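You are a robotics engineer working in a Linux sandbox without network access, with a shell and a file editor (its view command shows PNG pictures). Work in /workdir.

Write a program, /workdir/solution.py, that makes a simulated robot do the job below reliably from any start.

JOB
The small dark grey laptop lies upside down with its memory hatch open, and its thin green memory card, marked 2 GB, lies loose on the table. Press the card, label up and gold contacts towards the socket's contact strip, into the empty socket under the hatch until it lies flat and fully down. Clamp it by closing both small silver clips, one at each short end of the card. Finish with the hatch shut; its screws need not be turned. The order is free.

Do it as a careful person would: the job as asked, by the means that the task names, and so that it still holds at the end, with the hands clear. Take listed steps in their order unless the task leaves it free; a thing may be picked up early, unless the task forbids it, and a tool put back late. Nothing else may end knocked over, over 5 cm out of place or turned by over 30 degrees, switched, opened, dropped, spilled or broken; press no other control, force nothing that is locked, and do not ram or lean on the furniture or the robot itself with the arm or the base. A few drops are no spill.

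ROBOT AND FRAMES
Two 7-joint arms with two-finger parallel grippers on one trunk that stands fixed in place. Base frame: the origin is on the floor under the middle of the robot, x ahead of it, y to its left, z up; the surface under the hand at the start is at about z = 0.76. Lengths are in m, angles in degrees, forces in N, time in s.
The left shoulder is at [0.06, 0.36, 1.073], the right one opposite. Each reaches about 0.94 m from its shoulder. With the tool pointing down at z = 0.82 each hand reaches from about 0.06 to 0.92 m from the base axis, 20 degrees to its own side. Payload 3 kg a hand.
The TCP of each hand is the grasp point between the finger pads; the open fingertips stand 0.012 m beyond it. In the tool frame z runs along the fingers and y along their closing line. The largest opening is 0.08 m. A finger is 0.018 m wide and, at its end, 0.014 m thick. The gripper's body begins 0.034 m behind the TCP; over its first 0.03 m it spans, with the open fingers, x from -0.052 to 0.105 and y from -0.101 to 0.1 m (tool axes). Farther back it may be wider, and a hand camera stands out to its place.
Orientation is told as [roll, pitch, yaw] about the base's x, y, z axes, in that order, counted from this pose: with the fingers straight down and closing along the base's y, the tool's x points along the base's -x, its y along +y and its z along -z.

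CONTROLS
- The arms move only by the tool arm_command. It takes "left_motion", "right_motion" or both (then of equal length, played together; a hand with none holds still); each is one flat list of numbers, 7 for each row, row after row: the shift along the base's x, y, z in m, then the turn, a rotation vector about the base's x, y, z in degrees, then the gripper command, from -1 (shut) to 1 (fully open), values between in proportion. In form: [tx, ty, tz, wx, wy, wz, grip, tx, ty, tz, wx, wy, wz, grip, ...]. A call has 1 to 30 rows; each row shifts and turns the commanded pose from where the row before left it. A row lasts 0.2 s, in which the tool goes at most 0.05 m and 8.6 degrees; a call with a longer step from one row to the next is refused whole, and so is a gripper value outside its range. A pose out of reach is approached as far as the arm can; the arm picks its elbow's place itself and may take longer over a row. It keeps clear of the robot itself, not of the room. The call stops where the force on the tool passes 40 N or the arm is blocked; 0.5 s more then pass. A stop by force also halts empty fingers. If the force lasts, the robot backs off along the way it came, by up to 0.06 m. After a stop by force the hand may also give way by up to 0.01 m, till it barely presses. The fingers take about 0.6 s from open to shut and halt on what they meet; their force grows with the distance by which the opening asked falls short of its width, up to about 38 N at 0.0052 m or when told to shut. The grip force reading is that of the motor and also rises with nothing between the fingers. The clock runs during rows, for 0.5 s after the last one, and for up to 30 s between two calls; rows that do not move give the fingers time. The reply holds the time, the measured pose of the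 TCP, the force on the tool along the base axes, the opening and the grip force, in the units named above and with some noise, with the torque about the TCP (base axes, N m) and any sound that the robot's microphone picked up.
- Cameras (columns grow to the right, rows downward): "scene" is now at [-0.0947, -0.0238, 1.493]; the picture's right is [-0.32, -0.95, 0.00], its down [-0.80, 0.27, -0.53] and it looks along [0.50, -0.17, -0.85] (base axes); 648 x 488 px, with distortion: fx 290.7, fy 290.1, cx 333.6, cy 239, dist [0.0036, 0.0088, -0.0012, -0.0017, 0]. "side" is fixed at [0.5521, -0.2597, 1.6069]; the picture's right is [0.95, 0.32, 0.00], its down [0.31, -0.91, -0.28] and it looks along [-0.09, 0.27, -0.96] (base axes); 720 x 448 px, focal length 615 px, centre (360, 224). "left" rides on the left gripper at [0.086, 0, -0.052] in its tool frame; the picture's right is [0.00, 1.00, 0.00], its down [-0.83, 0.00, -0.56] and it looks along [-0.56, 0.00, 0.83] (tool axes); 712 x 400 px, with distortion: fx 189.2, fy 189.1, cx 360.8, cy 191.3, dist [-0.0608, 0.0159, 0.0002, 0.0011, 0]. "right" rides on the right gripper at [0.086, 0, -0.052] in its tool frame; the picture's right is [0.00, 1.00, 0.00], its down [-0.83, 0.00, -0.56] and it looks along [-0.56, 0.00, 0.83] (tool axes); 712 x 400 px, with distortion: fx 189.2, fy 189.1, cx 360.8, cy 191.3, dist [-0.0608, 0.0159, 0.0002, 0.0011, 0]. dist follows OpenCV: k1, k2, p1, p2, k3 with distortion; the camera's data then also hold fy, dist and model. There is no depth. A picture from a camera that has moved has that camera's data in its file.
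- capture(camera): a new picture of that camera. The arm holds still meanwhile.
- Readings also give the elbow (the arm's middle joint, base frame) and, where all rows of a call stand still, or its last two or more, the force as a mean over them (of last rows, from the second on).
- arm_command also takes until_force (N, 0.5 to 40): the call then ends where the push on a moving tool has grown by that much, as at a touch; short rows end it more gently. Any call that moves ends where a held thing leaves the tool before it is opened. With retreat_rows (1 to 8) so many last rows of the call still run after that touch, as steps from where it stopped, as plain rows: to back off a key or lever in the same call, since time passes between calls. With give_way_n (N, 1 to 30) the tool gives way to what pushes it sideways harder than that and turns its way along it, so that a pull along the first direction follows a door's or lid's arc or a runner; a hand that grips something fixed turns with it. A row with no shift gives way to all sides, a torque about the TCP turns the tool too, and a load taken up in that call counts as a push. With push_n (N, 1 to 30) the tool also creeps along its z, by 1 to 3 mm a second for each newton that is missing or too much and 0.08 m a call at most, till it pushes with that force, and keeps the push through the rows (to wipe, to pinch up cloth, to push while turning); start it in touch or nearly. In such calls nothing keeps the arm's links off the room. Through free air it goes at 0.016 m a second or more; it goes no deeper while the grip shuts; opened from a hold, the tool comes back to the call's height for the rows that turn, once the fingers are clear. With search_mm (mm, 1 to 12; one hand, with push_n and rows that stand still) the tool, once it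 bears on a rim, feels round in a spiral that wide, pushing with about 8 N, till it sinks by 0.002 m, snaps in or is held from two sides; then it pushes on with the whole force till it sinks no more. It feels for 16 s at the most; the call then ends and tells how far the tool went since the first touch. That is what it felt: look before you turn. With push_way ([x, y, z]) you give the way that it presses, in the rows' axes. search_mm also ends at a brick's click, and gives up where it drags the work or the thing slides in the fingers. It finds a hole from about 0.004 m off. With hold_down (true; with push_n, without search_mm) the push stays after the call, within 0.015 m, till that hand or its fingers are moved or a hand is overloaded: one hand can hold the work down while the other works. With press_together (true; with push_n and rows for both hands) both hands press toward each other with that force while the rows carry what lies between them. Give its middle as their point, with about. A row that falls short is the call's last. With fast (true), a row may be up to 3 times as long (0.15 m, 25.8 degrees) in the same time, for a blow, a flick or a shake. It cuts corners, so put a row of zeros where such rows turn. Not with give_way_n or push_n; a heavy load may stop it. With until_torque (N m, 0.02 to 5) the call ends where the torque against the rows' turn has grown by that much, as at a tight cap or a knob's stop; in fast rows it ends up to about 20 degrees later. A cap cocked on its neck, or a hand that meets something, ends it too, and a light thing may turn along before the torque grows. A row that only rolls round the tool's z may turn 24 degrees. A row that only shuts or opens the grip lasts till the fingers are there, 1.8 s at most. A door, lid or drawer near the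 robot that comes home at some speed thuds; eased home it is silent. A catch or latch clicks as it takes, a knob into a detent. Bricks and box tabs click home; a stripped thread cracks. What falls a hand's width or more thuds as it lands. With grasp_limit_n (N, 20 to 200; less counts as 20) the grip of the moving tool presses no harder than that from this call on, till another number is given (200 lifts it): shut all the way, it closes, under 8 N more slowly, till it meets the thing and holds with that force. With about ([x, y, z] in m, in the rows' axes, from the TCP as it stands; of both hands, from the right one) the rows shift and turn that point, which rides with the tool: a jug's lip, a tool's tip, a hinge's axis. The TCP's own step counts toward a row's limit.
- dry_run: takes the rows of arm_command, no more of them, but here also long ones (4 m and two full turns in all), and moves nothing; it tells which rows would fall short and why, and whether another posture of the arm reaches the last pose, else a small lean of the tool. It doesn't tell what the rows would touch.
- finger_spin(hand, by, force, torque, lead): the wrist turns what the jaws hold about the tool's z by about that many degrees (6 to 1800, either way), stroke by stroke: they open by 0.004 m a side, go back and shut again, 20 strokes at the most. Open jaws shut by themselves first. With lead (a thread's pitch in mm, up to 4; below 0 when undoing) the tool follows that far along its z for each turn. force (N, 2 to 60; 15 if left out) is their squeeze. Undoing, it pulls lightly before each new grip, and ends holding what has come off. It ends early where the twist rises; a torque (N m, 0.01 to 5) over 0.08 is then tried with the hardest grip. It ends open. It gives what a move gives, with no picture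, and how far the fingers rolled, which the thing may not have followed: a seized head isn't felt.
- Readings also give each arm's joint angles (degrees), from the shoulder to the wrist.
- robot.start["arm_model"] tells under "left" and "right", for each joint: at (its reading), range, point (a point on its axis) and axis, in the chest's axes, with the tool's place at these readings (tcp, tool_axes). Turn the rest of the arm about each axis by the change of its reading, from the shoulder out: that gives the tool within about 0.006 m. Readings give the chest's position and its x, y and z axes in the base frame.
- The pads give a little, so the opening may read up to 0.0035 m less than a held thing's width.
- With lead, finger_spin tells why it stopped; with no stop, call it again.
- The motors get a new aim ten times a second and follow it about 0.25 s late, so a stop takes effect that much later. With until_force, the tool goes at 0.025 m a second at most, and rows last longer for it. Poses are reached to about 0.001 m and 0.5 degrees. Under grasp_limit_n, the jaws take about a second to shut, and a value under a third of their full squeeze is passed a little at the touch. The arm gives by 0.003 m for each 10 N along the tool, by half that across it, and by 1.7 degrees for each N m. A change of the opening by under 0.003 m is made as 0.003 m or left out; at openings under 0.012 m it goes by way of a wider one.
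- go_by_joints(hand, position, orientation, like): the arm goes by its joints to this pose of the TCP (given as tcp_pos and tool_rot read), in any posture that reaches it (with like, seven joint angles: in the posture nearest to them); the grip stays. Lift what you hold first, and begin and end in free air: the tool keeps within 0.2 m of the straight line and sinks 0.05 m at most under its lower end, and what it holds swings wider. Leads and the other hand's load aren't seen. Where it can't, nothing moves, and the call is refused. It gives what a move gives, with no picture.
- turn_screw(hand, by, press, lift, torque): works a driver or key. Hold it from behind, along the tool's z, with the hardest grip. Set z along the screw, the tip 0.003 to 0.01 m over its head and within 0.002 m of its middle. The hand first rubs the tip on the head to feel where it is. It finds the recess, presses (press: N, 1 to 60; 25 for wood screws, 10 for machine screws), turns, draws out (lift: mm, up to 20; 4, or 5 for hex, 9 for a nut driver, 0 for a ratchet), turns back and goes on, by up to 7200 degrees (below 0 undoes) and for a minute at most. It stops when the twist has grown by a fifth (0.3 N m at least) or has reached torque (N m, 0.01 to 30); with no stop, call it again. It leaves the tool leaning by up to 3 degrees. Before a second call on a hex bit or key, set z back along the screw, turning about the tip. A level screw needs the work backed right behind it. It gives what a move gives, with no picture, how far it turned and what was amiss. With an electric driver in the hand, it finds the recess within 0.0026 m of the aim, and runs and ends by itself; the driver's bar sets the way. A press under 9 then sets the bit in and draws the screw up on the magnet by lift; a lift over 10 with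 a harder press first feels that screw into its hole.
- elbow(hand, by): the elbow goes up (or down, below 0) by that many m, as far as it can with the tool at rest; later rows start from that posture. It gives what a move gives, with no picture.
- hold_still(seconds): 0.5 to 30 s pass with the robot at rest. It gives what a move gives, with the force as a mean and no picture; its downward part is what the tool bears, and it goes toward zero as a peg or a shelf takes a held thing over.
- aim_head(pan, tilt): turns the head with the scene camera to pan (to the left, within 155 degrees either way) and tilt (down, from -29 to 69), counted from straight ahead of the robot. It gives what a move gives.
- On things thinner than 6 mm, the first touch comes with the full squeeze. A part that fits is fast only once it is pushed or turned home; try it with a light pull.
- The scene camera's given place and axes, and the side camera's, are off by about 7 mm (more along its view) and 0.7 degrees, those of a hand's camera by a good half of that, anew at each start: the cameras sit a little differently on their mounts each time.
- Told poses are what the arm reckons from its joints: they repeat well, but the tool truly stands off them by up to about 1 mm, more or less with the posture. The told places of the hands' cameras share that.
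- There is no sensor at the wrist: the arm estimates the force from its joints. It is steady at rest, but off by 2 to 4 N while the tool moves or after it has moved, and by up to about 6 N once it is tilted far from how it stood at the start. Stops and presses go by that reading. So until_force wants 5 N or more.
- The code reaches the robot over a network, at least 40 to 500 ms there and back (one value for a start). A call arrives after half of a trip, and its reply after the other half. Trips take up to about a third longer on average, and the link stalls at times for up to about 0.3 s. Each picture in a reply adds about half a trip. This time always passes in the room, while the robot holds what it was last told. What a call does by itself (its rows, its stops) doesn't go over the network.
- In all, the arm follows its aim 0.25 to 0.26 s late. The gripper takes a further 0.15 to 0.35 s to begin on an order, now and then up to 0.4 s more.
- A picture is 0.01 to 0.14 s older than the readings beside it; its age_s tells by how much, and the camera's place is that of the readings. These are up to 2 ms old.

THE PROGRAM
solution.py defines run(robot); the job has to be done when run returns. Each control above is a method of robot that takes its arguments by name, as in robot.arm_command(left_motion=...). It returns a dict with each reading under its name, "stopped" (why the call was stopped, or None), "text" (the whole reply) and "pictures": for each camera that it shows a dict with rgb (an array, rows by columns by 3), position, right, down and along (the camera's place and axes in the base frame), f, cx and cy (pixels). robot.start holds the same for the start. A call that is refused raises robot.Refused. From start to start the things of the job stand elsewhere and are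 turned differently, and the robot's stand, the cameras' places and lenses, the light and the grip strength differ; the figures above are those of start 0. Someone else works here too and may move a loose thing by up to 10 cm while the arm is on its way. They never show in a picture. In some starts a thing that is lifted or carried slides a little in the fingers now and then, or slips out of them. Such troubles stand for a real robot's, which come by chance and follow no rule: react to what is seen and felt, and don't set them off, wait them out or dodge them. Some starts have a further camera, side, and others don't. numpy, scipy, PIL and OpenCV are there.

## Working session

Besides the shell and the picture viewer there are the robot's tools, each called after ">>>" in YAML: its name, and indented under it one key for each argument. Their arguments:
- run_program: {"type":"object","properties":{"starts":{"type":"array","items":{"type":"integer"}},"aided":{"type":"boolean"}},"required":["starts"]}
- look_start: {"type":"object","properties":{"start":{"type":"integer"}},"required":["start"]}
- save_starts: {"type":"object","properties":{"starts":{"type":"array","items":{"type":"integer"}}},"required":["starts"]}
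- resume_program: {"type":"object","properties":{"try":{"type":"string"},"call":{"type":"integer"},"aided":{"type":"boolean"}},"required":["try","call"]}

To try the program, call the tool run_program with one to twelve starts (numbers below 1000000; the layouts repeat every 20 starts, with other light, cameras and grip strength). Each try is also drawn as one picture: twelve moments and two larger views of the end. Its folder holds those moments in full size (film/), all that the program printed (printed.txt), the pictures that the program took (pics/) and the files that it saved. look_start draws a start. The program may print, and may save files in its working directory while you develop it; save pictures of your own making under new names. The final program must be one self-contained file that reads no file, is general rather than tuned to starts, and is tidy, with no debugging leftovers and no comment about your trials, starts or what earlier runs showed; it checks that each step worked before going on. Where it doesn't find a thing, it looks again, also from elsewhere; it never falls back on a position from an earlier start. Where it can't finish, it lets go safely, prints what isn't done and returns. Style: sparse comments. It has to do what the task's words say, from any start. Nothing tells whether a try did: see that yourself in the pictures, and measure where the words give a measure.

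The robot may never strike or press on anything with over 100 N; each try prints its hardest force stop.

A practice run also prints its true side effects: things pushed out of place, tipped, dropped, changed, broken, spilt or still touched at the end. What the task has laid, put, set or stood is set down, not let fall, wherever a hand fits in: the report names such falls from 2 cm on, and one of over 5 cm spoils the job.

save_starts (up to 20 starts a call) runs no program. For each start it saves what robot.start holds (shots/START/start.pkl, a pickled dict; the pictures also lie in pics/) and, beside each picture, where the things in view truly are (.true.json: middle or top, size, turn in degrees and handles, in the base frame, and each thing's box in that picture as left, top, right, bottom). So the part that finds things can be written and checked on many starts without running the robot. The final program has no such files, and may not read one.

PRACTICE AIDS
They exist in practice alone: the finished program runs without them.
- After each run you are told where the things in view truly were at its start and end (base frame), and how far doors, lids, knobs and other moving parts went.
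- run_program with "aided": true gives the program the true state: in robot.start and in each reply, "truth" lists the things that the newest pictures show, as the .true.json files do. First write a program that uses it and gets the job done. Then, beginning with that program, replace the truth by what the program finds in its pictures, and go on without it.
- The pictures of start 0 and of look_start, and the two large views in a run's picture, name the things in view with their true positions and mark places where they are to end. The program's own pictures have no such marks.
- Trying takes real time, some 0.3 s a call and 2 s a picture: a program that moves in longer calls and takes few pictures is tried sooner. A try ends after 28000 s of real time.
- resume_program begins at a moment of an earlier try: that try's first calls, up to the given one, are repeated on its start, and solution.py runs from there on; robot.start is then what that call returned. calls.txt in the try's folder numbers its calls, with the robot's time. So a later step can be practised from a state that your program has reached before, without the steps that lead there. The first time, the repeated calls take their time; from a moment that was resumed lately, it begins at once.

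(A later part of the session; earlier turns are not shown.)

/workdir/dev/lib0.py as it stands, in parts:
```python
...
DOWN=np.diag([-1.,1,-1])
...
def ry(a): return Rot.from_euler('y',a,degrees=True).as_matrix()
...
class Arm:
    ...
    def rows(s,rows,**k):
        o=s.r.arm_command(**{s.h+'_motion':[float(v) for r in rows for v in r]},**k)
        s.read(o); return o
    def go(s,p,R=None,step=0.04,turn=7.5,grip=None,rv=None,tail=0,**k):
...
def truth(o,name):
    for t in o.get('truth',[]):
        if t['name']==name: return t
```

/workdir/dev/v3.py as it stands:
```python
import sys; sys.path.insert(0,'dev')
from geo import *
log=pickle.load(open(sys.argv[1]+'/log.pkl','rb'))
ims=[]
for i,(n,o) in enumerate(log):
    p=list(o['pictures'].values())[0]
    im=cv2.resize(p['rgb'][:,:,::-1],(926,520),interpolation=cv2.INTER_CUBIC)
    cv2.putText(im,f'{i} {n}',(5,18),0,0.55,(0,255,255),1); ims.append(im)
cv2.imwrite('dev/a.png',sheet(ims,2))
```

View /workdir/dev/a.png

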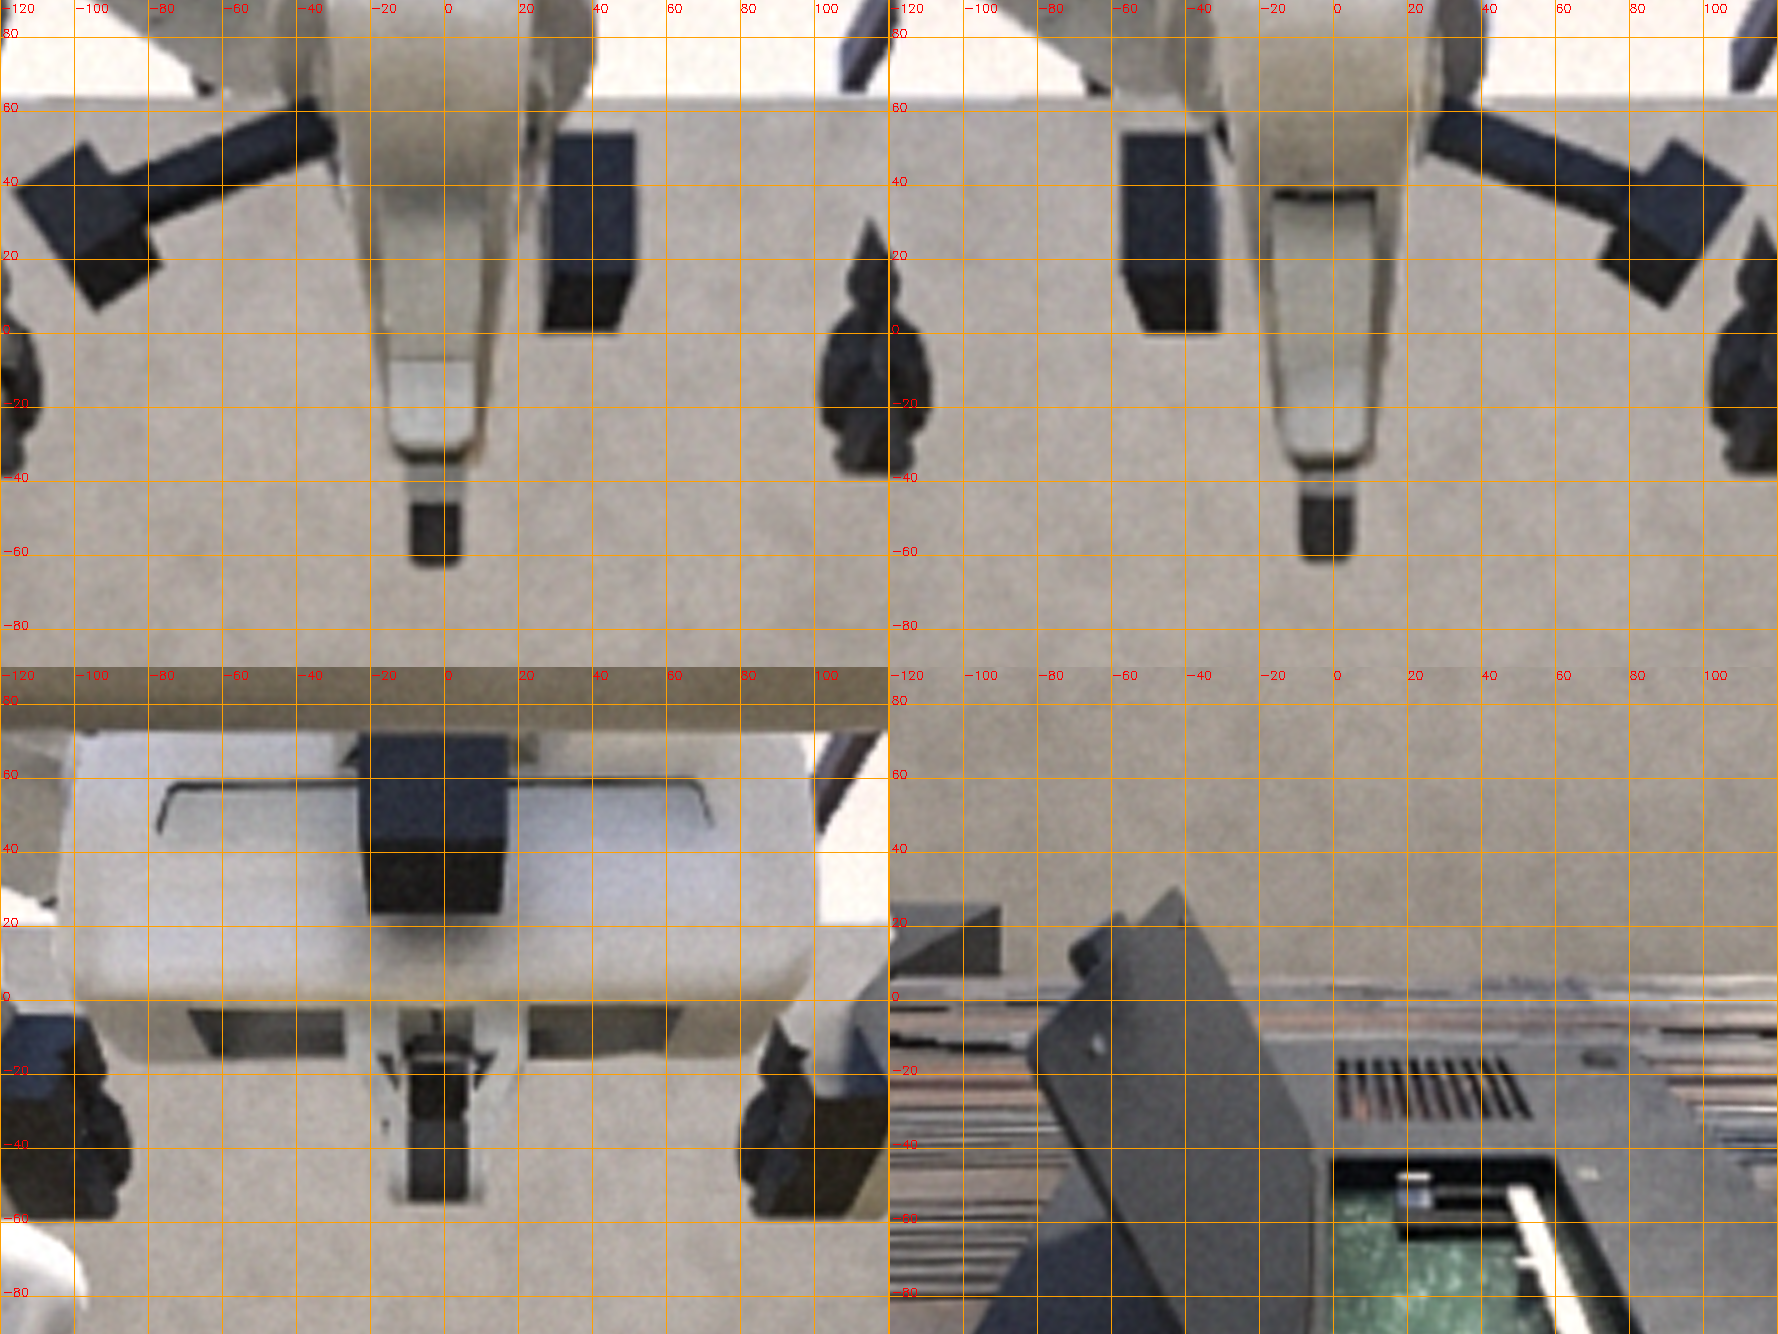

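```bash
cd /workdir; cat > dev/e4.py <<'E'
def run(robot):
    np.set_printoptions(precision=2,suppress=True)
    L=np.array(truth(robot.start,'small laptop')['centre']); L[2]=0
    a=Arm(robot,'right'); l=Arm(robot,'left')
    l.go([0.45,0.45,1.12])
    a.go(L+[0.06,0,0.90],ry(20)@DOWN,tail=2)
    cmd=L+[0.06,0,0.90]
    def step(d,n=1,tail=0):
        nonlocal cmd
        d=np.array(d)*1e-3; p0=a.p.copy()
        o=a.rows([[*(d/n),0,0,0,1]]*n+[[0]*6+[1]]*tail); cmd=cmd+d
        print(d*1e3,n,tail,'moved',(a.p-p0)*1e3,'err',(a.p-cmd)*1e3,o['right_tool_rot'],a.F,o['time'])
    for i in range(3): step([0,0,0])
    for i in range(5): step([0,0.3,0])
    for i in range(5): step([0,-0.3,0])
    for i in range(3): step([0,0,0])
    for i in range(3): step([1,0,0])
    for i in range(3): step([-1,0,0])
    for i in range(3): step([0,0,-5],3)
    for i in range(2): step([0,0,0])
    for i in range(3): step([0,0,5],3,3)
    for i in range(2): step([0,20,0],2); step([0,0,0]); step([0,-20,0],2);  step([0,0,0])
    for i in range(2): step([0,20,0],10); step([0,0,0]); step([0,-20,0],10);  step([0,0,0])
    for i in range(2): step([0,0,-20],10); step([0,0,0]); step([0,0,20],10);  step([0,0,0])
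E
cat dev/lib0.py dev/e4.py > solution.py
```

```text
(no output)
```

>>> run_program:
  starts: [7]
  aided: true

```text
start 7: the program ran to its end; ended at 69 s after 56 calls; force stops 0; side effects: none; picture: runs/005_start7/film.png
truly, at the start (base frame, m): small laptop middle [0.47, 0.05, 0.773], turned 90.0 degrees; right memory clip middle [0.472, 0.09, 0.782], turned to 65.0 degrees (shut 0.0, open 65.0); memory hatch middle [0.425, 0.05, 0.825], turned to 118.2 degrees (shut 0.0, open 120.0); pliers middle [0.697, -0.067, 0.768], turned 100.0 degrees; drinking glass middle [0.58, 0.51, 0.815], turned 90.0 degrees; kitchen scale middle [0.37, 0.33, 0.769], turned -90.0 degrees; spray bottle middle [0.88, -0.15, 0.895], turned 120.0 degrees; water beaker middle [0.71, 0.52, 0.825], turned 90.0 degrees; memory module middle [0.31, 0.1, 0.762], turned 90.0 degrees; microfibre cloth middle [0.799, 0.251, 0.763], its own corners [[0.976, 0.094, 0.763], [0.955, 0.417, 0.764], [0.632, 0.402, 0.763], [0.653, 0.08, 0.765]], 100% lying open; kitchen scale tare button middle [0.284, 0.275, 0.779], slid to -0.0 (shut 0.0, open 0.002)
truly, at the end (base frame, m): small laptop middle [0.47, 0.05, 0.773], turned 90.0 degrees; left memory clip middle [0.472, 0.011, 0.782], turned to 65.0 degrees (shut 0.0, open 65.0); right memory clip middle [0.472, 0.09, 0.782], turned to 65.0 degrees (shut 0.0, open 65.0); memory hatch middle [0.425, 0.05, 0.825], turned to 118.2 degrees (shut 0.0, open 120.0); pliers middle [0.697, -0.067, 0.768], turned 100.0 degrees; memory module middle [0.31, 0.1, 0.762], turned 90.0 degrees; drinking glass middle [0.58, 0.51, 0.815], turned 90.0 degrees; kitchen scale middle [0.37, 0.33, 0.769], turned -90.0 degrees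; kitchen scale tare button middle [0.284, 0.275, 0.779], slid to -0.0 (shut 0.0, open 0.002); microfibre cloth middle [0.799, 0.251, 0.763], its own corners [[0.976, 0.094, 0.763], [0.955, 0.417, 0.764], [0.632, 0.402, 0.763], [0.653, 0.08, 0.765]], 100% lying open; spray bottle middle [0.88, -0.15, 0.895], turned 120.0 degrees; water beaker middle [0.71, 0.52, 0.825], turned 90.0 degrees; parts bin middle [0.55, 0.73, 0.797], turned 160.0 degrees
truly, parts that move: right memory clip turns from 0 (shut) to 65 (open) degrees: 65 at the start, 65 to 65 on the way, 65 at the end; memory hatch turns from 0 (shut) to 120 (open) degrees: 118.2 at the start, 118.2 to 118.2 on the way, 118.2 at the end; kitchen scale tare button slides from 0 (shut) to 2 (open) mm: -0 at the start, -0 to -0 on the way, -0 at the end; left memory clip turns from 0 (shut) to 65 (open) degrees: 65 at the start, 65 to 65 on the way, 65 at the end
[-0.7  0.8  5.1] err [-0.8 -0.3 -0.1] [0.0, 19.9, 0.0] [-2.6 -0.5 -0.4] 33.3
[ 0. 20.  0.] 2 0 moved [-0.4 19.8  0. ] err [-1.2 -0.5 -0.1] [0.0, 19.9, 0.0] [-1.3 -1.6 -1.1] 34.4
[0. 0. 0.] 1 0 moved [ 0.1 -0.2  0.2] err [-1.1 -0.7  0.1] [0.0, 19.9, 0.0] [-1.2 -1.5 -1. ] 35.2
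[  0. -20.   0.] 2 0 moved [  0.8 -19.9  -0.2] err [-0.3 -0.6 -0.1] [0.1, 19.9, 0.0] [-3.5 -0.4 -1.2] 36.2
[0. 0. 0.] 1 0 moved [ 0.   0.  -0.1] err [-0.3 -0.6 -0.2] [0.0, 19.9, 0.0] [-3.3 -0.5 -0.8] 37.1
[ 0. 20.  0.] 2 0 moved [-0.1 20.   0.7] err [-0.4 -0.6  0.5] [0.0, 19.9, 0.0] [-1.7 -1.4 -0.4] 38.1
[0. 0. 0.] 1 0 moved [ 0.2 -0.1  0.2] err [-0.2 -0.7  0.7] [0.0, 19.9, 0.0] [-1.4 -1.4 -0.4] 39.0
[  0. -20.   0.] 2 0 moved [  0.2 -19.4   0.1] err [ 0.  -0.1  0.8] [0.1, 19.9, 0.0] [-1.5  1.2  0.1] 40.0
[0. 0. 0.] 1 0 moved [-0.2  0.2 -0.3] err [-0.2  0.1  0.5] [0.0, 19.9, 0.0] [-1.5  1.2  0. ] 40.9
[ 0. 20.  0.] 10 0 moved [ 0.1 19.1 -0.5] err [-0.1 -0.8  0. ] [0.0, 19.9, 0.0] [-0.7  0.   1. ] 43.5
[0. 0. 0.] 1 0 moved [ 0.1 -0.2  0.2] err [ 0.  -1.   0.2] [0.0, 19.9, 0.0] [-0.6 -0.2  1. ] 44.3
[  0. -20.   0.] 10 0 moved [ -0.2 -19.4  -0.3] err [-0.2 -0.4 -0.1] [0.0, 19.9, 0.0] [-1.2  2.3 -1.8] 47.0
[0. 0. 0.] 1 0 moved [-0.5  0.1  0.1] err [-0.7 -0.3  0. ] [0.0, 19.9, 0.0] [-1.1  2.4 -1.3] 47.8
[ 0. 20.  0.] 10 0 moved [ 0.3 20.   0.2] err [-0.4 -0.3  0.2] [0.0, 19.9, 0.0] [-2.6 -0.9  0. ] 50.5
[0. 0. 0.] 1 0 moved [ 0.1 -0.1  0.1] err [-0.3 -0.4  0.3] [0.0, 19.9, 0.0] [-2.4 -0.9 -0.3] 51.3
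[  0. -20.   0.] 10 0 moved [  0.2 -19.7   0.1] err [-0.1 -0.1  0.4] [0.1, 19.9, 0.0] [-1.6  0.6 -0.3] 53.9
[0. 0. 0.] 1 0 moved [-0.1  0.  -0.2] err [-0.2 -0.1  0.2] [0.0, 19.9, 0.0] [-1.6  0.4 -0.3] 54.8
[  0.   0. -20.] 10 0 moved [  0.   -0.4 -20.2] err [-0.2 -0.5  0. ] [0.0, 19.9, 0.0] [-1.3 -0.6  0.9] 57.4
[0. 0. 0.] 1 0 moved [0.  0.1 0.2] err [-0.2 -0.4  0.2] [0.0, 19.9, 0.0] [-1.4 -0.6  1.1] 58.3
[ 0.  0. 20.] 10 0 moved [-0.2  0.2 20.2] err [-0.4 -0.2  0.4] [0.0, 19.9, 0.0] [-0.1  0.4  0.6] 60.9
[0. 0. 0.] 1 0 moved [ 0.  -0.1 -0.2] err [-0.4 -0.3  0.2] [0.0, 19.9, 0.0] [-0.1  0.4  0.5] 61.7
[  0.   0. -20.] 10 0 moved [  0.3   0.  -19.9] err [-0.1 -0.3  0.3] [0.0, 19.9, 0.0] [-1.2  1.3  1.5] 64.4
[0. 0. 0.] 1 0 moved [0. 0. 0.] err [-0.1 -0.3  0.3] [0.0, 19.9, 0.0] [-1.2  1.2  1.4] 65.2
[ 0.  0. 20.] 10 0 moved [-0.3  0.  19.9] err [-0.4 -0.3  0.2] [0.0, 19.9, 0.0] [-2.3 -0.3 -2.5] 67.9
[0. 0. 0.] 1 0 moved [ 0.   0.  -0.1] err [-0.4 -0.3  0.1] [0.0, 19.9, 0.0] [-2.4 -0.4 -2.4] 68.7
```

```bash
cd /workdir; cat runs/005*/printed.txt
```

```text
[0. 0. 0.] 1 0 moved [ 0.1 -0.3  0. ] err [-0.9 -1.   0.2] [0.0, 19.9, 0.0] [-1.7 -1.3 -0.9] 4.7
[0. 0. 0.] 1 0 moved [-0.1  0.   0. ] err [-1.  -1.   0.2] [0.0, 19.9, 0.0] [-1.8 -1.3 -0.8] 5.5
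[0. 0. 0.] 1 0 moved [0. 0. 0.] err [-1.  -1.   0.2] [0.0, 19.9, 0.0] [-1.7 -1.3 -0.8] 6.4
[0.  0.3 0. ] 1 0 moved [ 0.9  0.9 -0.1] err [-0.1 -0.4  0.1] [0.0, 19.9, 0.0] [-2.  -1.1 -0.9] 7.2
[0.  0.3 0. ] 1 0 moved [0.1 0.  0.2] err [ 0.  -0.7  0.3] [0.0, 19.9, 0.0] [-2.  -1.1 -0.8] 8.1
[0.  0.3 0. ] 1 0 moved [0. 0. 0.] err [ 0.  -1.   0.3] [0.0, 19.9, 0.0] [-2.  -1.1 -0.9] 8.9
[0.  0.3 0. ] 1 0 moved [-0.3  1.1  0. ] err [-0.3 -0.2  0.3] [0.0, 19.9, 0.0] [-1.5 -1.3 -1. ] 9.7
[0.  0.3 0. ] 1 0 moved [0.  0.  0.1] err [-0.3 -0.5  0.4] [0.0, 19.9, 0.0] [-1.6 -1.3 -1. ] 10.6
[ 0.  -0.3  0. ] 1 0 moved [0. 0. 0.] err [-0.3 -0.2  0.4] [0.0, 19.9, 0.0] [-1.6 -1.2 -1. ] 11.4
[ 0.  -0.3  0. ] 1 0 moved [ 0.4 -0.9  0. ] err [ 0.1 -0.8  0.4] [0.0, 19.9, 0.0] [-1.8 -0.7 -0.6] 12.3
[ 0.  -0.3  0. ] 1 0 moved [0. 0. 0.] err [ 0.1 -0.5  0.4] [0.0, 19.9, 0.0] [-1.7 -0.6 -0.5] 13.1
[ 0.  -0.3  0. ] 1 0 moved [-0.1  0.1  0. ] err [ 0.  -0.1  0.4] [0.0, 19.9, 0.0] [-1.7 -0.6 -0.6] 13.9
[ 0.  -0.3  0. ] 1 0 moved [ 0.1 -0.1  0. ] err [0.1 0.1 0.4] [0.0, 19.9, 0.0] [-1.7 -0.6 -0.5] 14.8
[0. 0. 0.] 1 0 moved [-0.1  0.1  0. ] err [0.  0.2 0.4] [0.0, 19.9, 0.0] [-1.8 -0.6 -0.5] 15.6
[0. 0. 0.] 1 0 moved [ 0.  -0.1  0. ] err [0.  0.1 0.4] [0.0, 19.9, 0.0] [-1.8 -0.6 -0.5] 16.5
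[0. 0. 0.] 1 0 moved [0.  0.1 0. ] err [0.  0.2 0.4] [0.0, 19.9, 0.0] [-1.8 -0.6 -0.5] 17.3
[1. 0. 0.] 1 0 moved [ 0.  -1.  -0.2] err [-1.  -0.8  0.2] [0.0, 19.9, 0.0] [-2.3 -0.8 -0.6] 18.2
[1. 0. 0.] 1 0 moved [1.8 0.6 0.3] err [-0.2 -0.2  0.5] [0.0, 19.9, 0.0] [-3.3  0.  -1.1] 19.0
[1. 0. 0.] 1 0 moved [0.9 0.1 0. ] err [-0.3 -0.1  0.5] [0.0, 19.9, 0.0] [-3.4  0.1 -0.6] 19.9
[-1.  0.  0.] 1 0 moved [-1.1 -0.3 -0.1] err [-0.4 -0.4  0.4] [0.0, 19.9, 0.0] [-2.6 -0.5 -0.8] 20.7
[-1.  0.  0.] 1 0 moved [-0.8  0.   0. ] err [-0.2 -0.4  0.4] [0.0, 19.9, 0.0] [-0.8 -0.7 -1.7] 21.5
[-1.  0.  0.] 1 0 moved [-1.  -0.4  0.3] err [-0.2 -0.8  0.7] [0.0, 19.9, 0.0] [-1.  -0.1 -1.1] 22.4
[ 0.  0. -5.] 3 0 moved [ 0.1 -0.1 -5.5] err [-0.1 -0.9  0.2] [0.0, 19.9, 0.0] [-1.6 -0.2  0.5] 23.6
[ 0.  0. -5.] 3 0 moved [ 0.3  0.3 -4.9] err [ 0.2 -0.6  0.3] [0.0, 19.9, 0.0] [-0.5  1.2  0.6] 24.9
[ 0.  0. -5.] 3 0 moved [ 0.   0.  -5.4] err [ 0.2 -0.6 -0.1] [0.0, 19.9, 0.0] [-2.1 -1.1  1.2] 26.1
[0. 0. 0.] 1 0 moved [0.  0.  0.1] err [ 0.2 -0.6  0. ] [0.0, 19.9, 0.0] [-2.1 -1.1  1.2] 26.9
[0. 0. 0.] 1 0 moved [0. 0. 0.] err [ 0.2 -0.6  0. ] [0.0, 19.9, 0.0] [-2.  -1.1  1.2] 27.8
[0. 0. 5.] 3 3 moved [-0.3  0.   5. ] err [-0.1 -0.6  0. ] [0.0, 19.9, 0.0] [-1.9 -1.1 -0.1] 29.6
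[0. 0. 5.] 3 3 moved [ 0.  -0.5  4.8] err [-0.1 -1.1 -0.2] [0.0, 19.9, 0.0] [-1.9  0.1 -1.1] 31.5
[0. 0. 5.] 3 3 moved [-0.7  0.8  5.1] err [-0.8 -0.3 -0.1] [0.0, 19.9, 0.0] [-2.6 -0.5 -0.4] 33.3
[ 0. 20.  0.] 2 0 moved [-0.4 19.8  0. ] err [-1.2 -0.5 -0.1] [0.0, 19.9, 0.0] [-1.3 -1.6 -1.1] 34.4
[0. 0. 0.] 1 0 moved [ 0.1 -0.2  0.2] err [-1.1 -0.7  0.1] [0.0, 19.9, 0.0] [-1.2 -1.5 -1. ] 35.2
[  0. -20.   0.] 2 0 moved [  0.8 -19.9  -0.2] err [-0.3 -0.6 -0.1] [0.1, 19.9, 0.0] [-3.5 -0.4 -1.2] 36.2
[0. 0. 0.] 1 0 moved [ 0.   0.  -0.1] err [-0.3 -0.6 -0.2] [0.0, 19.9, 0.0] [-3.3 -0.5 -0.8] 37.1
[ 0. 20.  0.] 2 0 moved [-0.1 20.   0.7] err [-0.4 -0.6  0.5] [0.0, 19.9, 0.0] [-1.7 -1.4 -0.4] 38.1
[0. 0. 0.] 1 0 moved [ 0.2 -0.1  0.2] err [-0.2 -0.7  0.7] [0.0, 19.9, 0.0] [-1.4 -1.4 -0.4] 39.0
[  0. -20.   0.] 2 0 moved [  0.2 -19.4   0.1] err [ 0.  -0.1  0.8] [0.1, 19.9, 0.0] [-1.5  1.2  0.1] 40.0
[0. 0. 0.] 1 0 moved [-0.2  0.2 -0.3] err [-0.2  0.1  0.5] [0.0, 19.9, 0.0] [-1.5  1.2  0. ] 40.9
[ 0. 20.  0.] 10 0 moved [ 0.1 19.1 -0.5] err [-0.1 -0.8  0. ] [0.0, 19.9, 0.0] [-0.7  0.   1. ] 43.5
[0. 0. 0.] 1 0 moved [ 0.1 -0.2  0.2] err [ 0.  -1.   0.2] [0.0, 19.9, 0.0] [-0.6 -0.2  1. ] 44.3
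[  0. -20.   0.] 10 0 moved [ -0.2 -19.4  -0.3] err [-0.2 -0.4 -0.1] [0.0, 19.9, 0.0] [-1.2  2.3 -1.8] 47.0
[0. 0. 0.] 1 0 moved [-0.5  0.1  0.1] err [-0.7 -0.3  0. ] [0.0, 19.9, 0.0] [-1.1  2.4 -1.3] 47.8
[ 0. 20.  0.] 10 0 moved [ 0.3 20.   0.2] err [-0.4 -0.3  0.2] [0.0, 19.9, 0.0] [-2.6 -0.9  0. ] 50.5
[0. 0. 0.] 1 0 moved [ 0.1 -0.1  0.1] err [-0.3 -0.4  0.3] [0.0, 19.9, 0.0] [-2.4 -0.9 -0.3] 51.3
[  0. -20.   0.] 10 0 moved [  0.2 -19.7   0.1] err [-0.1 -0.1  0.4] [0.1, 19.9, 0.0] [-1.6  0.6 -0.3] 53.9
[0. 0. 0.] 1 0 moved [-0.1  0.  -0.2] err [-0.2 -0.1  0.2] [0.0, 19.9, 0.0] [-1.6  0.4 -0.3] 54.8
[  0.   0. -20.] 10 0 moved [  0.   -0.4 -20.2] err [-0.2 -0.5  0. ] [0.0, 19.9, 0.0] [-1.3 -0.6  0.9] 57.4
[0. 0. 0.] 1 0 moved [0.  0.1 0.2] err [-0.2 -0.4  0.2] [0.0, 19.9, 0.0] [-1.4 -0.6  1.1] 58.3
[ 0.  0. 20.] 10 0 moved [-0.2  0.2 20.2] err [-0.4 -0.2  0.4] [0.0, 19.9, 0.0] [-0.1  0.4  0.6] 60.9
[0. 0. 0.] 1 0 moved [ 0.  -0.1 -0.2] err [-0.4 -0.3  0.2] [0.0, 19.9, 0.0] [-0.1  0.4  0.5] 61.7
[  0.   0. -20.] 10 0 moved [  0.3   0.  -19.9] err [-0.1 -0.3  0.3] [0.0, 19.9, 0.0] [-1.2  1.3  1.5] 64.4
[0. 0. 0.] 1 0 moved [0. 0. 0.] err [-0.1 -0.3  0.3] [0.0, 19.9, 0.0] [-1.2  1.2  1.4] 65.2
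[ 0.  0. 20.] 10 0 moved [-0.3  0.  19.9] err [-0.4 -0.3  0.2] [0.0, 19.9, 0.0] [-2.3 -0.3 -2.5] 67.9
[0. 0. 0.] 1 0 moved [ 0.   0.  -0.1] err [-0.4 -0.3  0.1] [0.0, 19.9, 0.0] [-2.4 -0.4 -2.4] 68.7
```

```bash
cd /workdir; cat > dev/lib0.py <<'E'
import numpy as np, cv2, pickle
from scipy.spatial.transform import Rotation as Rot
np.set_printoptions(precision=2,suppress=True,linewidth=200)
DOWN=np.diag([-1.,1,-1])
def rz(a): return Rot.from_euler('z',a,degrees=True).as_matrix()
def ry(a): return Rot.from_euler('y',a,degrees=True).as_matrix()
def rx(a): return Rot.from_euler('x',a,degrees=True).as_matrix()
TIP=np.array([0,0,0.012])
class Arm:
    def __init__(s,robot,hand):
        s.r=robot; s.h=hand; s.org=np.zeros(3)
        s.read(robot.start); s.sync(); s.grip=min(1,s.w/0.04-1) if s.w>0.001 else -1
    def sync(s): s.cp=s.p.copy(); s.cR=s.R.copy()
    def read(s,o):
        s.last=o
        s.p=np.array(o[s.h+'_tcp_pos'],float)
        s.R=Rot.from_euler('xyz',o[s.h+'_tool_rot'],degrees=True).as_matrix()@DOWN
        s.F=np.array(o[s.h+'_contact_force']); s.w=o[s.h+'_grip_width']
    def rows(s,rows,**k):
        o=s.r.arm_command(**{s.h+'_motion':[float(v) for r in rows for v in r]},**k)
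        s.read(o)
        for r in rows:
            s.cp=s.cp+r[:3]; s.cR=Rot.from_rotvec(r[3:6],degrees=True).as_matrix()@s.cR
        if o['stopped'] or 'push_n' in k or 'give_way_n' in k: s.sync()
        ex=[x for x in o['text'].split('\n') if not x.startswith(('left','right','time','chest','head','truth'))]
        if ex: print('   >>',' | '.join(ex)[:400])
        return o
    def go(s,p,R=None,step=0.04,turn=7.5,grip=None,rv=None,tail=0,**k):
        if grip is not None: s.grip=grip
        d=np.array(p)-s.cp
        if rv is None: rv=np.zeros(3) if R is None else Rot.from_matrix(R@s.cR.T).as_rotvec(degrees=True)
        rv=np.array(rv,float)
        n=int(max(1,np.ceil(np.linalg.norm(d)/step),np.ceil(np.linalg.norm(rv)/turn)))
        rows=[[*(d/n),*(rv/n),s.grip]]*n+[[0]*6+[s.grip]]*tail
        for i in range(0,len(rows),30):
            o=s.rows(rows[i:i+30],**k)
            if o['stopped']: break
        return o
    def tip(s,p,R=None,**k):
        return s.go(np.array(p)-(s.cR if R is None else R)@TIP,R,**k)
    def by(s,d,**k): return s.go(s.cp+np.array(d)*1e-3,**k)
    def jaw(s,w,n=4,**k):
        s.grip=float(np.clip(w/0.04-1,-1,1)); return s.rows([[0]*6+[s.grip]]*n,**k)
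    def fine(s,p,tol=(0.0003,0.00015,0.0004),n=8):
        for i in range(n):
            e=np.array(p)-(s.p+s.R@TIP)
            if np.all(abs(e)<=np.array(tol)): break
            s.go(s.cp+e*0.8,tail=1)
        print('fine',i,e*1e3)
    def say(s,t=''):
        o=s.last
        print(t,'t',o['time'],'tip',(s.p+s.R@TIP-s.org)*1e3,'lag',(s.p-s.cp)*1e3,'rot',o[s.h+'_tool_rot'],'F',s.F,'w',s.w,'g',o[s.h+'_grasp_force'],'stop',o['stopped'])
def truth(o,name):
    for t in o.get('truth',[]):
        if t['name']==name: return t
def tell(o):
    for t in o.get('truth',[]):
        if 'memory' in t['name'] or 'laptop' in t['name']:
            print('      ',t['name'],t['centre'],{k:t[k] for k in ('now','yaw','tilt','foot_top_z') if k in t})
E
cat > dev/e5.py <<'E'
def run(robot):
    L=np.array(truth(robot.start,'small laptop')['centre']); L[2]=0.76
    C=L+[-0.16,0.05,0]
    a=Arm(robot,'right'); l=Arm(robot,'left'); a.org=L
    log=[]
    def snap(n,c='right'):
        o=robot.capture(camera=c); a.say(n); tell(o); log.append((n,o)); pickle.dump(log,open('log.pkl','wb'))
    l.go([0.45,0.45,1.12])
    a.tip(C+[0,0,0.2],DOWN)
    a.tip(C+[-0.001,0,0.008],tail=2); a.say('above')
    a.by([0,0,-12],step=0.001,until_force=6); a.say('touch')
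    a.jaw(0.08); a.say('still')
    z=(a.p+a.R@TIP)[2]
    a.tip(C+[-0.001,0,z-0.76+0.0005],tail=2); a.say('up')
    snap('before')
    a.jaw(0.072); a.say('72')
    a.jaw(0.0,n=7,grasp_limit_n=20); snap('gripped')
    a.by([0,0,15],step=0.005); snap('lifted')
    a.by([0,0,110]); snap('high')
    R=ry(20)@DOWN
    a.tip(L+[0.02,0,0.125],R)
    a.tip(L+[0.011,0,0.05],R); snap('over')
    a.tip(L+[0.011,0,0.033],R,step=0.005); a.fine(L+[0.011,0,0.033]); snap('near')
E
cat dev/lib0.py dev/e5.py > solution.py
```

```text
(no output)
```

>>> run_program:
  starts: [7]
  aided: true

```text
start 7: the program ran to its end; ended at 33 s after 27 calls; force stops 0; side effects: memory old is still touched; picture: runs/006_start7/film.png
truly, at the start (base frame, m): small laptop middle [0.47, 0.05, 0.773], turned 90.0 degrees; right memory clip middle [0.472, 0.09, 0.782], turned to 65.0 degrees (shut 0.0, open 65.0); memory hatch middle [0.425, 0.05, 0.825], turned to 118.2 degrees (shut 0.0, open 120.0); pliers middle [0.697, -0.067, 0.768], turned 100.0 degrees; drinking glass middle [0.58, 0.51, 0.815], turned 90.0 degrees; kitchen scale middle [0.37, 0.33, 0.769], turned -90.0 degrees; spray bottle middle [0.88, -0.15, 0.895], turned 120.0 degrees; water beaker middle [0.71, 0.52, 0.825], turned 90.0 degrees; memory module middle [0.31, 0.1, 0.762], turned 90.0 degrees; microfibre cloth middle [0.799, 0.251, 0.763], its own corners [[0.976, 0.094, 0.763], [0.955, 0.417, 0.764], [0.632, 0.402, 0.763], [0.653, 0.08, 0.765]], 100% lying open; kitchen scale tare button middle [0.284, 0.275, 0.779], slid to -0.0 (shut 0.0, open 0.002)
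truly, at the end (base frame, m): small laptop middle [0.47, 0.05, 0.773], turned 90.0 degrees; left memory clip middle [0.472, 0.011, 0.782], turned to 65.0 degrees (shut 0.0, open 65.0); right memory clip middle [0.472, 0.09, 0.782], turned to 65.0 degrees (shut 0.0, open 65.0); memory hatch middle [0.425, 0.05, 0.825], turned to 118.2 degrees (shut 0.0, open 120.0); memory module middle [0.484, 0.05, 0.794], turned 90.0 degrees; left hatch screw middle [0.409, 0.01, 0.85], turned to -0.0 degrees (shut 0.0, open 1440.0); right hatch screw middle [0.409, 0.09, 0.85], turned to -0.0 degrees (shut 0.0, open 1440.0); pliers middle [0.697, -0.067, 0.768], turned 100.0 degrees; kitchen scale tare button middle [0.284, 0.275, 0.779], slid to -0.0 (shut 0.0, open 0.002); kitchen scale middle [0.37, 0.33, 0.769], turned -90.0 degrees; drinking glass middle [0.58, 0.51, 0.815], turned 90.0 degrees; microfibre cloth middle [0.799, 0.251, 0.763], its own corners [[0.976, 0.094, 0.763], [0.955, 0.417, 0.764], [0.632, 0.402, 0.763], [0.653, 0.08, 0.765]], 100% lying open; water beaker middle [0.71, 0.52, 0.825], turned 90.0 degrees; spray bottle middle [0.88, -0.15, 0.895], turned 120.0 degrees; parts bin middle [0.55, 0.73, 0.797], turned 160.0 degrees
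truly, parts that move: right memory clip turns from 0 (shut) to 65 (open) degrees: 65 at the start, 65 to 65 on the way, 65 at the end; memory hatch turns from 0 (shut) to 120 (open) degrees: 118.2 at the start, 118.2 to 118.2 on the way, 118.2 at the end; kitchen scale tare button slides from 0 (shut) to 2 (open) mm: -0 at the start, -0 to -0 on the way, -0 at the end; right hatch screw turns from 0 (shut) to 1440 (open) degrees: -0 at the start, -0 to -0 on the way, -0 at the end; left memory clip turns from 0 (shut) to 65 (open) degrees: 65 at the start, 65 to 65 on the way, 65 at the end; left hatch screw turns from 0 (shut) to 1440 (open) degrees: -0 at the start, -0 to -0 on the way, -0 at the end
     small laptop [0.47, 0.05, 0.773] {'yaw': 90.0, 'tilt': 0, 'foot_top_z': [0.76, 0.786]}
       memory hatch [0.425, 0.05, 0.825] {'now': 118.2}
       memory module [0.31, 0.1, 0.762] {'yaw': 90.0, 'tilt': 0, 'foot_top_z': [0.76, 0.764]}
72 t 14.1 tip [-161.8   50.     0.4] lag [-0.8  0.  -0.3] rot [0.0, 0.0, 0.1] F [ 0.3 -0.5 -1.1] w 0.072 g 0.1 stop None
gripped t 16.7 tip [-161.8   50.     0.4] lag [-0.8  0.  -0.3] rot [0.0, 0.0, 0.1] F [ 0.3 -0.5 -1. ] w 0.0668 g 18.7 stop None
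       small laptop [0.47, 0.05, 0.773] {'yaw': 90.0, 'tilt': 0, 'foot_top_z': [0.76, 0.786]}
       memory hatch [0.425, 0.05, 0.825] {'now': 118.2}
       memory module [0.31, 0.1, 0.762] {'yaw': 90.0, 'tilt': 0, 'foot_top_z': [0.76, 0.764]}
lifted t 18.4 tip [-161.5   49.4   16.2] lag [-0.5 -0.6  0.5] rot [0.0, 0.0, 0.1] F [-2.5 -1.4 -1. ] w 0.0668 g 18.2 stop None
       small laptop [0.47, 0.05, 0.773] {'yaw': 90.0, 'tilt': 0, 'foot_top_z': [0.76, 0.786]}
       memory hatch [0.425, 0.05, 0.825] {'now': 118.2}
       memory module [0.31, 0.099, 0.778] {'yaw': 90.0, 'tilt': 0, 'foot_top_z': [0.776, 0.78]}
high t 19.9 tip [-161.62   49.08  125.5 ] lag [-0.6 -0.9 -0.2] rot [-0.1, 0.1, 0.1] F [-2.1 -0.1  0.2] w 0.0668 g 18.9 stop None
       small laptop [0.47, 0.05, 0.773] {'yaw': 90.0, 'tilt': 0, 'foot_top_z': [0.76, 0.786]}
       memory hatch [0.425, 0.05, 0.825] {'now': 118.2}
       memory module [0.31, 0.099, 0.887] {'yaw': 90.0, 'tilt': 0, 'foot_top_z': [0.885, 0.889]}
over t 22.8 tip [10.32 -0.3  50.42] lag [-0.7  -0.3   0.42] rot [0.0, 19.9, 0.0] F [-3.7  0.3 -2.4] w 0.0668 g 18.7 stop None
       small laptop [0.47, 0.05, 0.773] {'yaw': 90.0, 'tilt': 0, 'foot_top_z': [0.76, 0.786]}
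       left memory clip [0.472, 0.011, 0.782] {'now': 65.0}
       right memory clip [0.472, 0.09, 0.782] {'now': 65.0}
       memory hatch [0.425, 0.05, 0.825] {'now': 118.2}
       memory module [0.482, 0.049, 0.811] {'yaw': 90.0, 'tilt': 20, 'foot_top_z': [0.804, 0.818]}
fine 7 [ 0.68  0.1  -0.02]
near t 32.8 tip [11.62  0.2  33.02] lag [-0.67  0.2   0.21] rot [0.0, 19.9, 0.0] F [-2.8  0.5  0.6] w 0.0668 g 18.6 stop None
       small laptop [0.47, 0.05, 0.773] {'yaw': 90.0, 'tilt': 0, 'foot_top_z': [0.76, 0.786]}
       left memory clip [0.472, 0.011, 0.782] {'now': 65.0}
       right memory clip [0.472, 0.09, 0.782] {'now': 65.0}
       memory hatch [0.425, 0.05, 0.825] {'now': 118.2}
       memory module [0.484, 0.05, 0.794] {'yaw': 90.0, 'tilt': 20, 'foot_top_z': [0.787, 0.801]}
```

```bash
cd /workdir; cat runs/006*/printed.txt; python3 dev/v3.py runs/006_start7
```

```text
above t 6.1 tip [-161.6   49.9    7.3] lag [-0.6 -0.1 -0.7] rot [0.0, 0.0, 0.1] F [-1.4 -0.8 -1.2] w 0.08 g 0.1 stop None
   >> stopped in row 13 (right hand): the force on the tool changed by as much as was asked; the commanded pose now lies on the row's line, as far along as the tool got
touch t 9.3 tip [-161.    50.2    0.2] lag [0. 0. 0.] rot [0.0, 0.0, 0.1] F [-0.4 -0.6 -1.3] w 0.08 g 0.0 stop stopped in row 13 (right hand): the force on the tool changed by as much as was asked; the commanded pose now lies on the row's line, as far along as the tool got
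still t 10.8 tip [-160.9   50.2    0.2] lag [0.1 0.  0. ] rot [0.0, 0.0, 0.1] F [-0.5 -0.5 -1.3] w 0.08 g 0.0 stop None
up t 12.0 tip [-161.    50.2    0.2] lag [ 0.   0.2 -0.5] rot [0.0, 0.0, 0.1] F [-0.5 -0.5 -1.3] w 0.08 g 0.0 stop None
before t 12.0 tip [-161.    50.2    0.2] lag [ 0.   0.2 -0.5] rot [0.0, 0.0, 0.1] F [-0.5 -0.5 -1.3] w 0.08 g 0.0 stop None
       small laptop [0.47, 0.05, 0.773] {'yaw': 90.0, 'tilt': 0, 'foot_top_z': [0.76, 0.786]}
       memory hatch [0.425, 0.05, 0.825] {'now': 118.2}
       memory module [0.31, 0.1, 0.762] {'yaw': 90.0, 'tilt': 0, 'foot_top_z': [0.76, 0.764]}
72 t 14.1 tip [-161.8   50.     0.4] lag [-0.8  0.  -0.3] rot [0.0, 0.0, 0.1] F [ 0.3 -0.5 -1.1] w 0.072 g 0.1 stop None
gripped t 16.7 tip [-161.8   50.     0.4] lag [-0.8  0.  -0.3] rot [0.0, 0.0, 0.1] F [ 0.3 -0.5 -1. ] w 0.0668 g 18.7 stop None
       small laptop [0.47, 0.05, 0.773] {'yaw': 90.0, 'tilt': 0, 'foot_top_z': [0.76, 0.786]}
       memory hatch [0.425, 0.05, 0.825] {'now': 118.2}
       memory module [0.31, 0.1, 0.762] {'yaw': 90.0, 'tilt': 0, 'foot_top_z': [0.76, 0.764]}
lifted t 18.4 tip [-161.5   49.4   16.2] lag [-0.5 -0.6  0.5] rot [0.0, 0.0, 0.1] F [-2.5 -1.4 -1. ] w 0.0668 g 18.2 stop None
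       small laptop [0.47, 0.05, 0.773] {'yaw': 90.0, 'tilt': 0, 'foot_top_z': [0.76, 0.786]}
       memory hatch [0.425, 0.05, 0.825] {'now': 118.2}
       memory module [0.31, 0.099, 0.778] {'yaw': 90.0, 'tilt': 0, 'foot_top_z': [0.776, 0.78]}
high t 19.9 tip [-161.62   49.08  125.5 ] lag [-0.6 -0.9 -0.2] rot [-0.1, 0.1, 0.1] F [-2.1 -0.1  0.2] w 0.0668 g 18.9 stop None
       small laptop [0.47, 0.05, 0.773] {'yaw': 90.0, 'tilt': 0, 'foot_top_z': [0.76, 0.786]}
       memory hatch [0.425, 0.05, 0.825] {'now': 118.2}
       memory module [0.31, 0.099, 0.887] {'yaw': 90.0, 'tilt': 0, 'foot_top_z': [0.885, 0.889]}
over t 22.8 tip [10.32 -0.3  50.42] lag [-0.7  -0.3   0.42] rot [0.0, 19.9, 0.0] F [-3.7  0.3 -2.4] w 0.0668 g 18.7 stop None
       small laptop [0.47, 0.05, 0.773] {'yaw': 90.0, 'tilt': 0, 'foot_top_z': [0.76, 0.786]}
       left memory clip [0.472, 0.011, 0.782] {'now': 65.0}
       right memory clip [0.472, 0.09, 0.782] {'now': 65.0}
       memory hatch [0.425, 0.05, 0.825] {'now': 118.2}
       memory module [0.482, 0.049, 0.811] {'yaw': 90.0, 'tilt': 20, 'foot_top_z': [0.804, 0.818]}
fine 7 [ 0.68  0.1  -0.02]
near t 32.8 tip [11.62  0.2  33.02] lag [-0.67  0.2   0.21] rot [0.0, 19.9, 0.0] F [-2.8  0.5  0.6] w 0.0668 g 18.6 stop None
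       small laptop [0.47, 0.05, 0.773] {'yaw': 90.0, 'tilt': 0, 'foot_top_z': [0.76, 0.786]}
       left memory clip [0.472, 0.011, 0.782] {'now': 65.0}
       right memory clip [0.472, 0.09, 0.782] {'now': 65.0}
       memory hatch [0.425, 0.05, 0.825] {'now': 118.2}
       memory module [0.484, 0.05, 0.794] {'yaw': 90.0, 'tilt': 20, 'foot_top_z': [0.787, 0.801]}
```

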